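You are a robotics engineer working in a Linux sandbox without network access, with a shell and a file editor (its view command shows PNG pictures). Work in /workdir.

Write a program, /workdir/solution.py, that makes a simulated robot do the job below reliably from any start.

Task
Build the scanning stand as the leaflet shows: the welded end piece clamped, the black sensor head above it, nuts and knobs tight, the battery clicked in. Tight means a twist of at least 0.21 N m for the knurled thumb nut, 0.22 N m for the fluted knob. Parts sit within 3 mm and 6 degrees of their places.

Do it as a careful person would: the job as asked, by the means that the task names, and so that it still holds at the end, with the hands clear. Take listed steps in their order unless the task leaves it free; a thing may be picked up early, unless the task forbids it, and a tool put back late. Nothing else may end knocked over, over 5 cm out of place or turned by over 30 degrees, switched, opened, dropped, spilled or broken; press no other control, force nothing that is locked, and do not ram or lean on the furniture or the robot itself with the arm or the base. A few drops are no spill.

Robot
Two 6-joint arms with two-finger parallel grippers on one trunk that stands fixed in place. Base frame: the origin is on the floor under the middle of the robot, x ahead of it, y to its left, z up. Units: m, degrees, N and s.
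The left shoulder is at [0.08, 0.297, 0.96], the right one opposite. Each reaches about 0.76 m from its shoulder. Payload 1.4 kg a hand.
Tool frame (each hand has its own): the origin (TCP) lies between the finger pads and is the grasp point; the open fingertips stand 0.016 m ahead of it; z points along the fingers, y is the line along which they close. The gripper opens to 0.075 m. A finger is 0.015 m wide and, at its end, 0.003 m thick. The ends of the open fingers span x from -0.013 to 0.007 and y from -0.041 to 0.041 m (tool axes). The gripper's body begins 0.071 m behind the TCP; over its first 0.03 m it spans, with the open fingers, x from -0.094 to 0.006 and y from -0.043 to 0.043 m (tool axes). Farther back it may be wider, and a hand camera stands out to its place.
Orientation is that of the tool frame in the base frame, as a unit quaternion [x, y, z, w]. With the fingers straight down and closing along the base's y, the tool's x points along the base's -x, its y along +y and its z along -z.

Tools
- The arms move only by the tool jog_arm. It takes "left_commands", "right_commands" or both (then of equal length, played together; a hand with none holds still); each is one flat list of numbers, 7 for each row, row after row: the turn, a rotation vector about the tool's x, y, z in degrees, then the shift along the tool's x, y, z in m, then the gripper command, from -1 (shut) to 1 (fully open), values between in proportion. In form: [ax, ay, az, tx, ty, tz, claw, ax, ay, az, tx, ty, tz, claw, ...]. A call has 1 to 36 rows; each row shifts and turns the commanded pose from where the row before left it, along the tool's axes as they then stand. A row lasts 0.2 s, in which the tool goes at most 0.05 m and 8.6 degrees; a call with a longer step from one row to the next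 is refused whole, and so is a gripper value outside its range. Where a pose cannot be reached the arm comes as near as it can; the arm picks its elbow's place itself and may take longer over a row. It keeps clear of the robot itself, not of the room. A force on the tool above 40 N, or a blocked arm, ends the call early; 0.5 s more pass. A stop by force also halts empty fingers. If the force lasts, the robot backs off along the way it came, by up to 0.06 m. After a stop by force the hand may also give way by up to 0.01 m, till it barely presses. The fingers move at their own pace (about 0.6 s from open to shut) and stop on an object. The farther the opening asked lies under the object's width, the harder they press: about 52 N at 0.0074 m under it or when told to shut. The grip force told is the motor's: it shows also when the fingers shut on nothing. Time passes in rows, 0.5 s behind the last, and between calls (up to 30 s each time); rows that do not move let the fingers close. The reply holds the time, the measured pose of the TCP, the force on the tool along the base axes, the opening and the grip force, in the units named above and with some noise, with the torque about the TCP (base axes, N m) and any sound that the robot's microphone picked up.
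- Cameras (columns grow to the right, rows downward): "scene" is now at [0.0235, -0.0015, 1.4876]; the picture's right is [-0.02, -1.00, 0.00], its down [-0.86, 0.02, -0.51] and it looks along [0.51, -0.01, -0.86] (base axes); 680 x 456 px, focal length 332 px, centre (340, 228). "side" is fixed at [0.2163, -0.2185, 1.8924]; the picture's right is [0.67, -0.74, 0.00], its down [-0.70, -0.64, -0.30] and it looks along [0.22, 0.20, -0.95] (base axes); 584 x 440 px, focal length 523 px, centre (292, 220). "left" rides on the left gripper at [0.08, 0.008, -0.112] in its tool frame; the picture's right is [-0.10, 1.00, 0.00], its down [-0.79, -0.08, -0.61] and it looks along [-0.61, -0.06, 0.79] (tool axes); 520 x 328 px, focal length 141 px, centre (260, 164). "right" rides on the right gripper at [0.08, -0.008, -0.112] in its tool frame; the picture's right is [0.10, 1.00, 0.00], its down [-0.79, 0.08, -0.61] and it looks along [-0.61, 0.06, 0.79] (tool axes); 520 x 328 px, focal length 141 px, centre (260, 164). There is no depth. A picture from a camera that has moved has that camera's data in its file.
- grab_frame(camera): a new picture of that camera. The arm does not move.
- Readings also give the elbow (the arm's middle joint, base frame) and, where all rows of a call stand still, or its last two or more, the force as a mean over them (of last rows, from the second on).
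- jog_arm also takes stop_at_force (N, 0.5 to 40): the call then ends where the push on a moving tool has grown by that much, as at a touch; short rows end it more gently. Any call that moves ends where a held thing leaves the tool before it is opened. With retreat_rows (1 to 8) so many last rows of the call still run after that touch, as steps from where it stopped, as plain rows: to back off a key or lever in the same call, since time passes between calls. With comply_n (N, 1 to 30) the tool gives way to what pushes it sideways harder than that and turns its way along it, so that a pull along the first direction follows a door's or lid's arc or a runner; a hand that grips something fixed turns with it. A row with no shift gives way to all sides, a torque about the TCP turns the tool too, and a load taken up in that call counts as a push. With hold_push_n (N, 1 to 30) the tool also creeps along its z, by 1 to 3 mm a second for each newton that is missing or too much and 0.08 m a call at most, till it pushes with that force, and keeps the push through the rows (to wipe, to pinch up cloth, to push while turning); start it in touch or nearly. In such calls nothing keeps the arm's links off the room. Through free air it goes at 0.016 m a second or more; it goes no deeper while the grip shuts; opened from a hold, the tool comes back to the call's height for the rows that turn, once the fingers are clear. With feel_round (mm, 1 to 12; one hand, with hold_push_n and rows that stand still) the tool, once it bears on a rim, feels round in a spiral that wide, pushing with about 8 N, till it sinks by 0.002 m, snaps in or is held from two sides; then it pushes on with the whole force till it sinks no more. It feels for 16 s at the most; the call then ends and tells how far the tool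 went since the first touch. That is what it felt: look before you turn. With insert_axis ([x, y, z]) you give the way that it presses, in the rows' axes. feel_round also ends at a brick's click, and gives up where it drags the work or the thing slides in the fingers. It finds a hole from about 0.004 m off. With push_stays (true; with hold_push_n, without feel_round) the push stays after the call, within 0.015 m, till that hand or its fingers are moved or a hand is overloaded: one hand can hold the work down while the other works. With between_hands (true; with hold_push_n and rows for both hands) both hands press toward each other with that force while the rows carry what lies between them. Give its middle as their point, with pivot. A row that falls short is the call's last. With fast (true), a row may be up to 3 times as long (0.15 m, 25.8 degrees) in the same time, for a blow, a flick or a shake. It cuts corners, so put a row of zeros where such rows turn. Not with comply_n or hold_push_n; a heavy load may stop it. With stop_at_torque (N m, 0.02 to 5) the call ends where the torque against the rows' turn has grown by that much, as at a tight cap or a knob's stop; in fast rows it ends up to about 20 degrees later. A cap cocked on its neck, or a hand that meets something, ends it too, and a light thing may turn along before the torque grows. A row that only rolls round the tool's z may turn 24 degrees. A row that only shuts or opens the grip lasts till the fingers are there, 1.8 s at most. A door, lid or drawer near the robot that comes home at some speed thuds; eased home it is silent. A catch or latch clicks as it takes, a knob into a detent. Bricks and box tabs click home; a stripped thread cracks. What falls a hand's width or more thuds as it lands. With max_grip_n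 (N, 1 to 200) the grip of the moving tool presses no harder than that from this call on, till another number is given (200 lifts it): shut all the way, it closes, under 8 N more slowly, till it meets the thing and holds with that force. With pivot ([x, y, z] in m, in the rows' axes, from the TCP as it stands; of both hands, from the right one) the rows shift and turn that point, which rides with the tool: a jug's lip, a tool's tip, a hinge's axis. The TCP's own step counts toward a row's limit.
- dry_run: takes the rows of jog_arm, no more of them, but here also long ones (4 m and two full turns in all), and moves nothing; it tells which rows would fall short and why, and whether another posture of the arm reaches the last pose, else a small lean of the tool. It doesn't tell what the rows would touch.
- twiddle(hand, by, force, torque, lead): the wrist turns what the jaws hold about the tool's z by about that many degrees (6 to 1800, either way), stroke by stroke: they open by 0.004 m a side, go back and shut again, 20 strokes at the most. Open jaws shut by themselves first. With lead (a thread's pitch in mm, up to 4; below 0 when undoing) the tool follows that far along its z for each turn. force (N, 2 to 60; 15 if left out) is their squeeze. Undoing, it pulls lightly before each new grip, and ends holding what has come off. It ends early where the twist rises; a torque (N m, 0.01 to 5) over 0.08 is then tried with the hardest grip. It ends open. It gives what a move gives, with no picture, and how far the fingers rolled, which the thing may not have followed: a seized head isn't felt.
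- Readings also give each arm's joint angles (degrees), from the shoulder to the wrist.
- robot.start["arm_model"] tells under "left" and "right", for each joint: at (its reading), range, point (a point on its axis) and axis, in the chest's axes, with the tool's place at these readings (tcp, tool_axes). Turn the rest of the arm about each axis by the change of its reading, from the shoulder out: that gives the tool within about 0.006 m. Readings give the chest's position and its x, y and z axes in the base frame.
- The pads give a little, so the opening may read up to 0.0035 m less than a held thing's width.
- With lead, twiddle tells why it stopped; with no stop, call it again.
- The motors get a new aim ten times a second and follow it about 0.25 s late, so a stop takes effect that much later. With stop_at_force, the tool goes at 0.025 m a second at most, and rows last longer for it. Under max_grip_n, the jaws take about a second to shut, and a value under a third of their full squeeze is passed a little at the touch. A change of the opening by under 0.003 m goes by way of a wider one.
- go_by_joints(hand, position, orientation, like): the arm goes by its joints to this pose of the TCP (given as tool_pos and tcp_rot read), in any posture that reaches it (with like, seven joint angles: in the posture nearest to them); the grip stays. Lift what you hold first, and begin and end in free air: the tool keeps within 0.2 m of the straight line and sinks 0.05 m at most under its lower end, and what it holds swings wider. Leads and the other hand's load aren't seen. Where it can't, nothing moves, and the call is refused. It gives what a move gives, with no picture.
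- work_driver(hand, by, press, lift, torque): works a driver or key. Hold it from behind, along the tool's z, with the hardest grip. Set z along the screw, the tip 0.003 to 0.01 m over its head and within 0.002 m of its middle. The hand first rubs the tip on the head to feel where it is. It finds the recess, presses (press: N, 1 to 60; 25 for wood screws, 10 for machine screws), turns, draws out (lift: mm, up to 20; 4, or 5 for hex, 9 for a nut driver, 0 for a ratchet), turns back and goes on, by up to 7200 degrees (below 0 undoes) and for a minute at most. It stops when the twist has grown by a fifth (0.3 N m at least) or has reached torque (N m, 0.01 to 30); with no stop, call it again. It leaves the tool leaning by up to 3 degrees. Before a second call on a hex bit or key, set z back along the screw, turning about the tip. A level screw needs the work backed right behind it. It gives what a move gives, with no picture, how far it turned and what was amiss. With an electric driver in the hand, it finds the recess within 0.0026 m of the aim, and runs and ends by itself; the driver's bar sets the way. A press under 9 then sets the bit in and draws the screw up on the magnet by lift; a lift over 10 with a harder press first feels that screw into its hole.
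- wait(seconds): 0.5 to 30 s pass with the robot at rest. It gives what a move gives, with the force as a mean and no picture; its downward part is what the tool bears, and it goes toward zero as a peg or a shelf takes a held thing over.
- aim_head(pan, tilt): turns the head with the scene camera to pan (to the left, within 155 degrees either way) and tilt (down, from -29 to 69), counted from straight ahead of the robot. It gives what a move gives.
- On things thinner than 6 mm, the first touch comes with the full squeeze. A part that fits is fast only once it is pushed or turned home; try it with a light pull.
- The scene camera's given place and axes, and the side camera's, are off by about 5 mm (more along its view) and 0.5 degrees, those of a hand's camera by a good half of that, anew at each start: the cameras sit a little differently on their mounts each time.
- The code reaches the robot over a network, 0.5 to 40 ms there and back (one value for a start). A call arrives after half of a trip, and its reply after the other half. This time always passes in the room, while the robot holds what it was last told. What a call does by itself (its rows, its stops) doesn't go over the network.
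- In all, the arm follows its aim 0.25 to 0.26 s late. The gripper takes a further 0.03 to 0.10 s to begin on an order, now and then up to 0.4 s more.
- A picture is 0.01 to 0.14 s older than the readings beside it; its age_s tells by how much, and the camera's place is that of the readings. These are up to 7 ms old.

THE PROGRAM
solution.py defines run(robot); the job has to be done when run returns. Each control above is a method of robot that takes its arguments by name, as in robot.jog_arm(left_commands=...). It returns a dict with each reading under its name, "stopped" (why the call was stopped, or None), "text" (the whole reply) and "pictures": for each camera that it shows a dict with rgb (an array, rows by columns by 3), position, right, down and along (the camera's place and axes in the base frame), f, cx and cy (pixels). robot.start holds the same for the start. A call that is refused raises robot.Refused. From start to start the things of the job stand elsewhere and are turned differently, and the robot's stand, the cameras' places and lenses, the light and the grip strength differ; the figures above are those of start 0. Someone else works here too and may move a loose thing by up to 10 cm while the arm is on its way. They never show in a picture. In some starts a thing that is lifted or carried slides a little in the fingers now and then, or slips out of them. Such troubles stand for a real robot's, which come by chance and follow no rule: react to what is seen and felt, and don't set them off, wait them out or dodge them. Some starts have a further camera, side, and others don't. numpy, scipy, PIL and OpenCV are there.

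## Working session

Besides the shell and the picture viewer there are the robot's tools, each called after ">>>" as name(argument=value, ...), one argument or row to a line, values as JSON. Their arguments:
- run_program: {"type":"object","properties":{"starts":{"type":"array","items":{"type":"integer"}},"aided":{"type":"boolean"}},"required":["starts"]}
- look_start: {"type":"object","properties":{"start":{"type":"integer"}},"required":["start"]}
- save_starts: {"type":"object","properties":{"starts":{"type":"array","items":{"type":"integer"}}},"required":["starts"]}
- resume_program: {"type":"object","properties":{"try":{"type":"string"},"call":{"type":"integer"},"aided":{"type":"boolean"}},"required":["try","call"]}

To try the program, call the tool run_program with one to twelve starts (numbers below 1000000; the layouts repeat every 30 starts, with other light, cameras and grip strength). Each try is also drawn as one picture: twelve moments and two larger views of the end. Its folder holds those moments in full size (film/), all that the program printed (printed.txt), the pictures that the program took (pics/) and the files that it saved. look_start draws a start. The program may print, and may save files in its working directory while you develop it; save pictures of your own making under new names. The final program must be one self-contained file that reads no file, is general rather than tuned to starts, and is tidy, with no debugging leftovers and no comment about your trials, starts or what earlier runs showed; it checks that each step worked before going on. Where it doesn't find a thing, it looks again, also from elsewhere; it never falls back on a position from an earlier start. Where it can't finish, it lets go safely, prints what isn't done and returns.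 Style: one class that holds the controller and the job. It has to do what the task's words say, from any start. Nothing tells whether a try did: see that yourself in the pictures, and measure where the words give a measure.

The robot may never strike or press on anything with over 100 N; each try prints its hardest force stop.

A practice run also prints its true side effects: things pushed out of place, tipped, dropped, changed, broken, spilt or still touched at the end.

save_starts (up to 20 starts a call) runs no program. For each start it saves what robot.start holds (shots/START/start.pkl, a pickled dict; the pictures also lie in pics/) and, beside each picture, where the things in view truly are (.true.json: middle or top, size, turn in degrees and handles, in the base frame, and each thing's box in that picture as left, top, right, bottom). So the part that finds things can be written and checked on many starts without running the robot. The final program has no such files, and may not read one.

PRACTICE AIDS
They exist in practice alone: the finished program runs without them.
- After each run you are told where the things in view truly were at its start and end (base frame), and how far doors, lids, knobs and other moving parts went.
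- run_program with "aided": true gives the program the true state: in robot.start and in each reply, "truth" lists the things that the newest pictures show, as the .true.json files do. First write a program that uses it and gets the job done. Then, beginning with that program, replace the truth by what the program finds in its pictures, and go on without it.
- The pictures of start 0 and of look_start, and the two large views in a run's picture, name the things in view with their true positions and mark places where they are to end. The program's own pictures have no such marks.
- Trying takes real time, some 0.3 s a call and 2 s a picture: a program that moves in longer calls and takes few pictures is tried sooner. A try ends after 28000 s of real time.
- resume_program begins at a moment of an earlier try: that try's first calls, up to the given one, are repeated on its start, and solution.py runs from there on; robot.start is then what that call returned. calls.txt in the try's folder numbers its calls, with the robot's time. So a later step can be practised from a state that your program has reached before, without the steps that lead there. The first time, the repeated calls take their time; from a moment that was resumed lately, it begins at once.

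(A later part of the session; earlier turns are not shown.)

View /workdir/v/a.png

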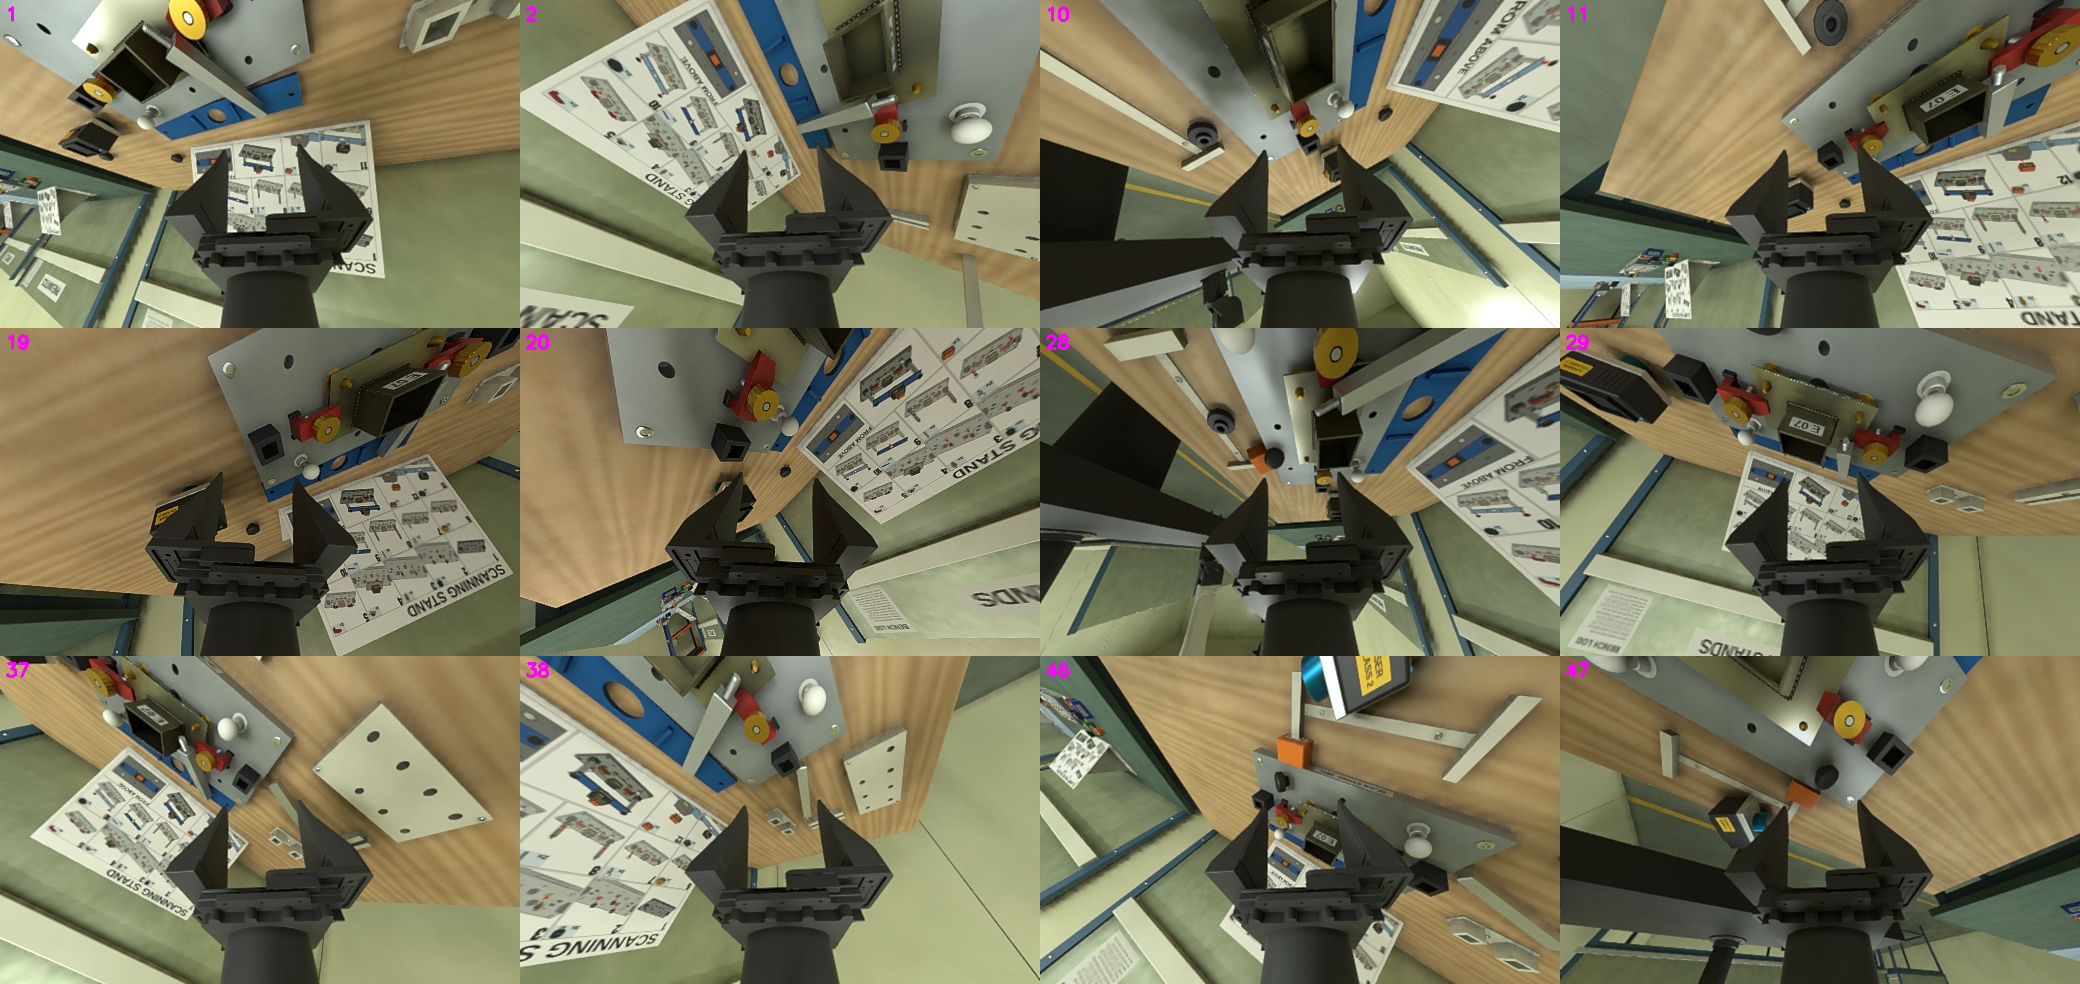

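```bash
cd /workdir/dev; ls; wc -l p*.py; cat build.sh; cat p10_geom.py p20_shapes.py p30_vision.py
```

```text
an1.py
an10.py
an11.py
an12.py
an13.py
an14.py
an15.py
an16.py
an17.py
an18.py
an19.py
an2.py
an20.py
an21.py
an22.py
an23.py
an24.py
an25.py
an26.py
an27.py
an28.py
an29.py
an3.py
an30.py
an31.py
an32.py
an33.py
an34.py
an35.py
an36.py
an37.py
an38.py
an39.py
an4.py
an40.py
an41.py
an42.py
an43.py
an44.py
an45.py
an46.py
an47.py
an48.py
an49.py
an5.py
an50.py
an51.py
an52.py
an53.py
an54.py
an55.py
an56.py
an57.py
an58.py
an6.py
an60.py
an61.py
an62.py
an63.py
an64.py
an65.py
an66.py
an67.py
an68.py
an69.py
an7.py
an70.py
an71.py
an8.py
an9.py
avg.py
base0.py
build.sh
cal.pkl
dbg.py
e1.py
e10.py
e11.py
e12.py
e13.py
e14.py
e15.py
e2.py
e3.py
e4.py
e5.py
e6.py
e7.py
e8.py
e9.py
ed.py
fake.py
fin.py
hush.py
ids.py
ins.py
kin.pkl
lay.pkl
leaf.py
lg.sh
ll.sh
m0.py
m1.py
o3.txt
o5.txt
o7.txt
p10_geom.py
p20_shapes.py
p30_vision.py
p40_arm.py
p50_parts.py
p60_spot.py
p70_motion.py
p80_calib.py
p81_find.py
p82_plan.py
p83_handle.py
p84_insert.py
p85_screw.py
p86_fetch.py
p87_job.py
pl.py
res.sh
sc.py
st.py
tr.py
u.py
    93 p10_geom.py
    93 p20_shapes.py
   209 p30_vision.py
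   206 p40_arm.py
   199 p50_parts.py
   238 p60_spot.py
   257 p70_motion.py
   121 p80_calib.py
   188 p81_find.py
   105 p82_plan.py
   151 p83_handle.py
   110 p84_insert.py
    73 p85_screw.py
   179 p86_fetch.py
    93 p87_job.py
    11 pl.py
  2326 total
cd /workdir/dev; if [ -z "$1" ]; then cat p[0-9]*.py > ../solution.py; else cat p[0-9]*.py dbg.py "$@" > ../solution.py; fi; python3 -m py_compile ../solution.py
"""Builds the scanning stand with two arms, guided by the head and hand cameras.

Poses are 4 x 4 matrices in metres, shapes are written in millimetres, angles in degrees.
"""
from contextlib import suppress
from functools import cache
from types import SimpleNamespace as Record

import cv2
import numpy as np
from scipy.sparse.csgraph import dijkstra
from scipy.spatial import ConvexHull
from scipy.spatial.transform import Rotation

MM = 0.001
X, Y, Z = np.eye(3)
ORIGIN = np.eye(4)
SIDES = (1, -1)


# ------------------------------------------------------------------ poses

def unit(v):
    return v / np.maximum(np.linalg.norm(v, axis=-1, keepdims=True), 1e-12)


def pose(shift=(0, 0, 0), turn=(0, 0, 0)):
    """The pose, or stack of poses, with this shift and this rotation vector."""
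    shift, turn = np.broadcast_arrays(np.asarray(shift, float), np.asarray(turn, float))
    out = np.zeros(shift.shape[:-1] + (4, 4))
    turned = Rotation.from_rotvec(np.radians(turn.reshape(-1, 3)))
    out[..., :3, :3] = turned.as_matrix().reshape(shift.shape + (3,))
    out[..., :3, 3] = shift
    out[..., 3, 3] = 1
    return out


def spin(axis, degrees):
    """The turn, or stack of turns, about this unit axis."""
    cross, turn = np.zeros((4, 4)), np.radians(degrees)[..., None, None]
    cross[:3, :3] = (0, -axis[2], axis[1]), (axis[2], 0, -axis[0]), (-axis[1], axis[0], 0)
    return ORIGIN + np.sin(turn) * cross + (1 - np.cos(turn)) * (cross @ cross)


def small_motion(six):
    return pose(six[..., :3], six[..., 3:])


def inverse(frame):
    out = np.zeros_like(frame)
    out[..., :3, :3] = np.swapaxes(frame[..., :3, :3], -1, -2)
    out[..., :3, 3] = -np.einsum('...ij,...j->...i', out[..., :3, :3], frame[..., :3, 3])
    out[..., 3, 3] = 1
    return out


def apply(frame, points):
    """Points of a frame in its parent's axes; a stack of frames gives a stack of point sets."""
    turned = points @ np.swapaxes(frame[..., :3, :3], -1, -2)
    return turned + (frame[..., None, :3, 3] if np.ndim(points) > 1 else frame[..., :3, 3])


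def shifted(frame, shift):
    out = frame.copy()
    out[..., :3, 3] += shift
    return out


def about(point, motion):
    """The motion, taken about this point."""
    return pose(point) @ motion @ pose(-np.asarray(point))


def turn_between(start, end):
    """The rotation vector, in the parent's axes, that turns start into end."""
    return Rotation.from_matrix(end[:3, :3] @ start[:3, :3].T).as_rotvec(degrees=True)


def between(start, end, shares):
    """Poses on the straight way from start to end."""
    out = pose(turn=np.outer(shares, turn_between(start, end))) @ start
    out[:, :3, 3] = start[:3, 3] + np.outer(shares, end[:3, 3] - start[:3, 3])
    return out


def angle(a, b):
    return np.degrees(np.arccos(np.clip(np.sum(unit(a) * unit(b), -1), -1, 1)))


def heading(v):
    return np.degrees(np.arctan2(v[..., 1], v[..., 0]))


# ----------------------------------------------------------------- shapes
# A shape is a set of convex solids and a table of edge samples. Each sample holds its place,
# its tangent, the normals of the two faces that meet there, and the length that it stands for.

def edge_samples(start, end, normal_a, normal_b, step=1.5):
    length = np.linalg.norm(end - start)
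    count = max(1, round(length / step))
    places = start + np.outer((np.arange(count) + 0.5) / count, end - start)
    rest = np.r_[(end - start) / length, normal_a, normal_b, length / count * MM]
    return np.c_[places * MM, np.tile(rest, (count, 1))]


def solid(points, step=1.5):
    """The convex solid round these points."""
    points = np.asarray(points, float)
    hull = ConvexHull(points)
    normals, edges = hull.equations[:, :3], []
    for face, (corners, neighbours) in enumerate(zip(hull.simplices, hull.neighbors)):
        for k, other in enumerate(neighbours):
            if other > face and normals[face] @ normals[other] < 0.9999:
                ends = points[np.delete(corners, k)]
                edges.append(edge_samples(*ends, normals[face], normals[other], step))
    planes = np.unique(hull.equations.round(5), axis=0) * [1, 1, 1, MM]
    corners = points[hull.vertices] * MM
    one = Record(corners=corners, planes=planes, colour=None, half=np.ptp(corners, axis=0) / 2,
                 middle=(corners.min(0) + corners.max(0)) / 2, round=len(corners) > 30)
    return Record(edges=np.vstack(edges), solids=[one])


def corners_of(xs, ys, zs):
    return np.stack(np.meshgrid(xs, ys, zs, indexing='ij'), -1).reshape(-1, 3).astype(float)


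def box(length, width, low, high, x=0, y=0, step=1.5):
    xs, ys = (x - length / 2, x + length / 2), (y - width / 2, y + width / 2)
    return solid(corners_of(xs, ys, (low, high)), step)


def rim(radius, z, x=0, y=0, count=24):
    turns = np.arange(count) * 2 * np.pi / count
    radius = radius * 2 / (1 + np.cos(np.pi / count))
    return np.c_[x + radius * np.cos(turns), y + radius * np.sin(turns), np.full(count, z)]


def lathed(*profile, x=0, y=0):
    """The round solid through these (radius, height) pairs."""
    return solid(np.vstack([rim(radius, z, x, y, 32) for radius, z in profile]))


def ball(radius, z):
    slopes = np.radians(np.linspace(-82, 82, 12))
    return lathed(*zip(radius * np.cos(slopes), z + radius * np.sin(slopes)))


def drawn(points, normal=Z, closed=True):
    """A line on a face: the rim of a hole or the border of a marking."""
    points = np.asarray(points, float)
    ends = np.roll(points, -1, 0) if closed else points[1:]
    edges = [edge_samples(a, b, normal, normal) for a, b in zip(points, ends)]
    return Record(edges=np.vstack(edges), solids=[])


def circle(radius, z, x=0, y=0, normal=Z):
    return drawn(rim(radius, z, x, y), normal)


def window(length, width, z, x=0, y=0):
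    signs = np.array([(1, 1), (1, -1), (-1, -1), (-1, 1)])
    return drawn(np.c_[signs * (length / 2, width / 2) + (x, y), np.full(4, z)])


def painted(colour, *pieces):
    shape = joined(*pieces)
    shape.solids = [Record(**{**vars(one), 'colour': colour}) for one in shape.solids]
    return shape


def joined(*pieces):
    shape = Record(edges=np.vstack([piece.edges for piece in pieces]),
                   solids=[one for piece in pieces for one in piece.solids])
    shape.points = np.vstack([one.corners for one in shape.solids] or [shape.edges[:, :3]])
    shape.middle = (shape.points.min(0) + shape.points.max(0)) / 2
    shape.radius = np.linalg.norm(shape.points - shape.middle, axis=1).max()
    shape.marks = shape.edges[::len(shape.edges) // 100 + 1, :3]
    return shape


def moved(shape, frame):
    directions = (shape.edges[:, 3:12].reshape(-1, 3) @ frame[:3, :3].T).reshape(-1, 9)
    return Record(edges=np.c_[apply(frame, shape.edges[:, :3]), directions, shape.edges[:, 12]],
                  solids=[solid(apply(frame, one.corners) / MM).solids[0] for one in shape.solids])


# ----------------------------------------------------------------- seeing
# A view is a picture with its camera's pose, focal length and centre.

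def view_of(picture):
    axes = np.stack([picture['right'], picture['down'], picture['along']], 1)
    rgb = np.asarray(picture['rgb'], np.float32)
    return Record(pose=pose(picture['position'], turn_between(np.eye(3), axes)), rgb=rgb,
                  focal=picture['f'], centre=np.array([picture['cx'], picture['cy']]) - 0.5,
                  floor=np.float32(0.15 * rgb.mean() + 1), fields={}, colours=None)


def project(view, points):
    """Pixel places and depths of points."""
    local = apply(inverse(view.pose), points)
    depth = np.maximum(local[..., 2], 1e-3)
    return local[..., :2] / depth[..., None] * view.focal + view.centre, depth


def in_picture(view, pixels, border=3):
    size = np.array(view.rgb.shape[1::-1])
    return ((pixels > border) & (pixels < size - 1 - border)).all(-1)


def ray_to_height(view, pixels, height):
    """Where the rays through these pixels meet a level plane."""
    flat = (np.asarray(pixels, float) - view.centre) / view.focal
    rays = np.concatenate([flat, np.ones_like(flat[..., :1])], -1) @ view.pose[:3, :3].T
    eye = view.pose[:3, 3]
    return eye + rays * (height - eye[2]) / np.minimum(rays[..., 2:], -1e-3)


def sample(image, pixels, smooth=cv2.INTER_LINEAR):
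    grid = pixels.reshape(-1, pixels.shape[-2], 2).astype(np.float32)
    values = cv2.remap(image, grid, None, smooth, borderMode=cv2.BORDER_REPLICATE)
    return values.reshape(pixels.shape[:-1] + image.shape[2:])


def hidden(eye, points, bodies, margin):
    """Which points lie behind one of these (shape, pose) bodies, grown by the margin."""
    out = np.zeros(len(points), bool)
    for shape, frame in bodies:
        back = inverse(frame)
        starts, end = apply(back, points), apply(back, eye)
        rays = unit(end - starts)
        for one in shape.solids:
            middle, planes, reach = one.middle, one.planes, np.linalg.norm(one.half) + abs(margin)
            along = np.maximum(np.sum((middle - starts) * rays, 1), 0)
            miss = np.linalg.norm(starts + rays * along[:, None] - middle, axis=1)
            near = np.flatnonzero((miss < reach) & ~out)
            if len(near):
                first = starts[near] @ planes[:, :3].T + planes[:, 3] - margin
                fall = first - (planes[:, :3] @ end + planes[:, 3] - margin)
                cut = first / np.where(fall == 0, 1e-12, fall)
                enter = np.where(fall >= 0, cut, 0).max(1).clip(0, None)
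                leave = np.where(fall < 0, cut, 1).min(1).clip(None, 1)
                out[near] = enter < leave
    return out


def outline(view, shape, frame, screens=(), most=300):
    """The places and tangents, in the shape's axes, of its edges that show in the view."""
    edges, eye = shape.edges, view.pose[:3, 3]
    to_eye = unit(apply(inverse(frame), eye) - edges[:, :3])
    face_a, face_b = np.sum(to_eye * edges[:, 6:9], 1), np.sum(to_eye * edges[:, 9:12], 1)
    bend = np.sum(edges[:, 6:9] * edges[:, 9:12], 1)
    sharp = (bend < 0.75) | (bend > 0.99995)
    edges = edges[(face_a * face_b < 0) | sharp & (np.minimum(face_a, face_b) > 0.15)]
    points = apply(frame, edges[:, :3])
    pixels, depth = project(view, points)
    ahead = project(view, apply(frame, edges[:, :3] + edges[:, 3:6] * edges[:, 12:]))[0]
    length = np.linalg.norm(ahead - pixels, axis=1) * (in_picture(view, pixels) & (depth > 0.02))
    marks = np.floor(np.cumsum(length) / max(1.0, length.sum() / most))
    picked = np.flatnonzero(np.diff(marks, prepend=0))
    picked = picked[~hidden(eye, points[picked], [(shape, frame)], -0.1 * MM)]
    picked = picked[~hidden(eye, points[picked], screens, 1.5 * MM)]
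    return edges[picked, :3], edges[picked, 3:6]


def pixels_and_normals(view, frame, places, tangents):
    pixels = project(view, apply(frame, places))[0]
    along = unit(project(view, apply(frame, places + tangents * 0.1 * MM))[0] - pixels)
    return pixels, np.stack([-along[..., 1], along[..., 0]], -1)


def edge_field(view, blur):
    """Edge strength from 0 to 1, as a vector at twice the edge's angle, blurred."""
    if blur not in view.fields:
        smooth = np.log(cv2.GaussianBlur(view.rgb, (0, 0), 0.7) + view.floor)
        dx, dy = (cv2.Sobel(smooth, -1, *order, scale=1 / 8) for order in ((1, 0), (0, 1)))
        field = np.dstack([(dx * dx - dy * dy).sum(2), (2 * dx * dy).sum(2)])
        field /= np.linalg.norm(field, axis=2, keepdims=True) + 0.006
        view.fields[blur] = cv2.GaussianBlur(field, (0, 0), blur) if blur else field
    return view.fields[blur]


def edge_support(view, frames, places, tangents, blur=0):
    """How well the outline lies on the picture's edges at each of these poses, up to 1."""
    pixels, normals = pixels_and_normals(view, frames, places, tangents)
    doubled = np.stack([normals[..., 0] ** 2 - normals[..., 1] ** 2,
                        2 * normals[..., 0] * normals[..., 1]], -1)
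    agreement = np.sum(sample(edge_field(view, blur), pixels) * doubled, -1)
    return (agreement * in_picture(view, pixels)).mean(-1)


def nearest_edges(view, pixels, normals, reach):
    """For each pixel, the step along its normal to the likeliest edge and that edge's weight."""
    steps = np.arange(-reach - 1, reach + 1.01, 0.5)
    line = pixels[:, None] + steps[:, None] * normals[:, None]
    aside = normals[:, None, ::-1] * (0.6, -0.6)
    profile = sum(sample(view.rgb, line + k * aside, cv2.INTER_CUBIC) for k in (-1, 1)) / 2
    level = profile.mean(1, keepdims=True) + view.floor
    slope = np.linalg.norm((profile[:, 2:] - profile[:, :-2]) / level, axis=2)
    before, here, after = slope[:, :-2], slope[:, 1:-1], slope[:, 2:]
    steps = steps[2:-2]
    strength = np.where((here >= before) & (here > after), here ** 2 / (here ** 2 + 0.015), 0)
    best = np.argmax(strength * np.exp(-(steps / reach) ** 2), 1)
    at = np.arange(len(best)), best
    curve = np.maximum(2 * here[at] - before[at] - after[at], 1e-6)
    return steps[best] + np.clip(0.25 * (after[at] - before[at]) / curve, -0.5, 0.5), strength[at]


def fit(views, shape, frame, freedom, reaches=(4, 3, 2, 2), start=None, most=300):
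    """Moves a shape onto the edges in these (view, screens) pairs.

    The columns of freedom are the motions about the shape's middle, each a shift and a rotation
    vector, by which it may be off frame at one sigma. Returns the pose, the amounts of these
    motions, what the pictures tell about the amounts, and the share of edges that were found.
    """
    middle = apply(frame, shape.middle)
    amounts = np.zeros(freedom.shape[1]) if start is None else start.copy()
    identity = np.eye(len(amounts))
    told, found, count = 0 * identity, 0.0, 0

    def current():
        return about(middle, pose(*np.split(freedom @ amounts, 2))) @ frame

    for turn, reach in enumerate(reaches):
        now, rows = current(), []
        if turn % 2 == 0:
            outlines = [outline(view, shape, now, screens, most) for view, screens in views]
        for (view, _), (places, tangents) in zip(views, outlines):
            if len(places) < 4:
                continue
            pixels, normals = pixels_and_normals(view, now, places, tangents)
            points = apply(now, places)
            pull = np.stack([np.sum((project(view, points + 1e-5 * axis)[0] - pixels) * normals, 1)
                             for axis in (X, Y, Z)], 1) / 1e-5
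            lever = np.cross(points - apply(now, shape.middle), pull)
            rows.append(np.column_stack([*nearest_edges(view, pixels, normals, reach),
                                         np.c_[pull, np.radians(lever)] @ freedom]))
        if not rows:
            break
        rows = np.vstack(rows)
        gaps, strength, effect = rows[:, 0], rows[:, 1], rows[:, 2:]
        step = 0 * amounts
        for width in reach * np.array([0.6, 0.4, 0.25, 0.2]):
            left = gaps - effect @ step
            weight = strength / (1 + (left / width) ** 2) ** 2 / (0.3 * reach) ** 2
            told = effect.T @ (effect * weight[:, None])
            step = np.linalg.solve(told + identity, effect.T @ (weight * gaps) - amounts)
        amounts += step
        count = len(gaps)
        found = np.mean((np.abs(gaps - effect @ step) < 0.8) & (strength > 0.2))
    return Record(pose=current(), amounts=amounts, told=told, found=found, count=count)


def search(view, screens, shape, frame, freedom, tries=3000):
    """Like fit in one view, for a shape that may be many pixels off."""
    places, tangents = outline(view, shape, frame, screens, 200)
    if len(places) < 20:
        return fit([(view, screens)], shape, frame, freedom)
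    chance, middle = np.random.default_rng(0), apply(frame, shape.middle)
    basis = np.linalg.svd(freedom, full_matrices=False)[2]
    amounts = chance.normal(size=(tries, len(basis))) @ basis
    for blur, spread in ((5, 0.3), (3, 0.1), (2, 0.04), (1, 0)):
        frames = about(middle, small_motion(amounts @ freedom.T)) @ frame
        best = amounts[np.argsort(-edge_support(view, frames, places, tangents, blur))[:20]]
        nudges = chance.normal(0, spread, (1000, len(basis))) @ basis
        amounts = np.r_[best, np.repeat(best, 50, 0) + nudges]
    fits = [fit([(view, screens)], shape, frame, freedom, (6, 4, 3, 2, 2, 2), start, 500)
            for start in best[:3]]
    return max(fits, key=lambda one: one.found)


def sweep(view, shape, frame, spans):
    """The pose, within these spans in x, y and yaw of frame, at which a shape shows best."""
    spans = np.array(spans, float)
    for blur, steps in ((3, (0.01, 0.01, 3)), (1, (0.002, 0.002, 1))):
        places, tangents = outline(view, shape, frame, most=160)
        xs, ys, yaws = (np.arange(-span, span + 1e-6, step) for span, step in zip(spans, steps))
        shifts, found = pose(corners_of(xs, ys, (0,))), []
        for yaw in yaws:
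            frames = shifts @ about(frame[:3, 3], spin(Z, yaw)) @ frame
            support = edge_support(view, frames, places, tangents, blur)
            found.append((support.max(), frames[np.argmax(support)]))
        frame, spans = max(found, key=lambda one: one[0])[1], np.array(steps)
    return frame


def camera_freedom(view, point, shift=6 * MM, turn=0.5):
    """How a thing at this point seems to move when the camera is off its given pose."""
    freedom = np.diag([shift] * 3 + [turn] * 3)
    freedom[:3, 3:] = np.cross(np.radians(freedom[3:, 3:]), point - view.pose[:3, 3]).T
    return freedom


LEVEL, LEVEL_TURN = np.eye(6)[:, :2], np.eye(6)[:, 5:]
```

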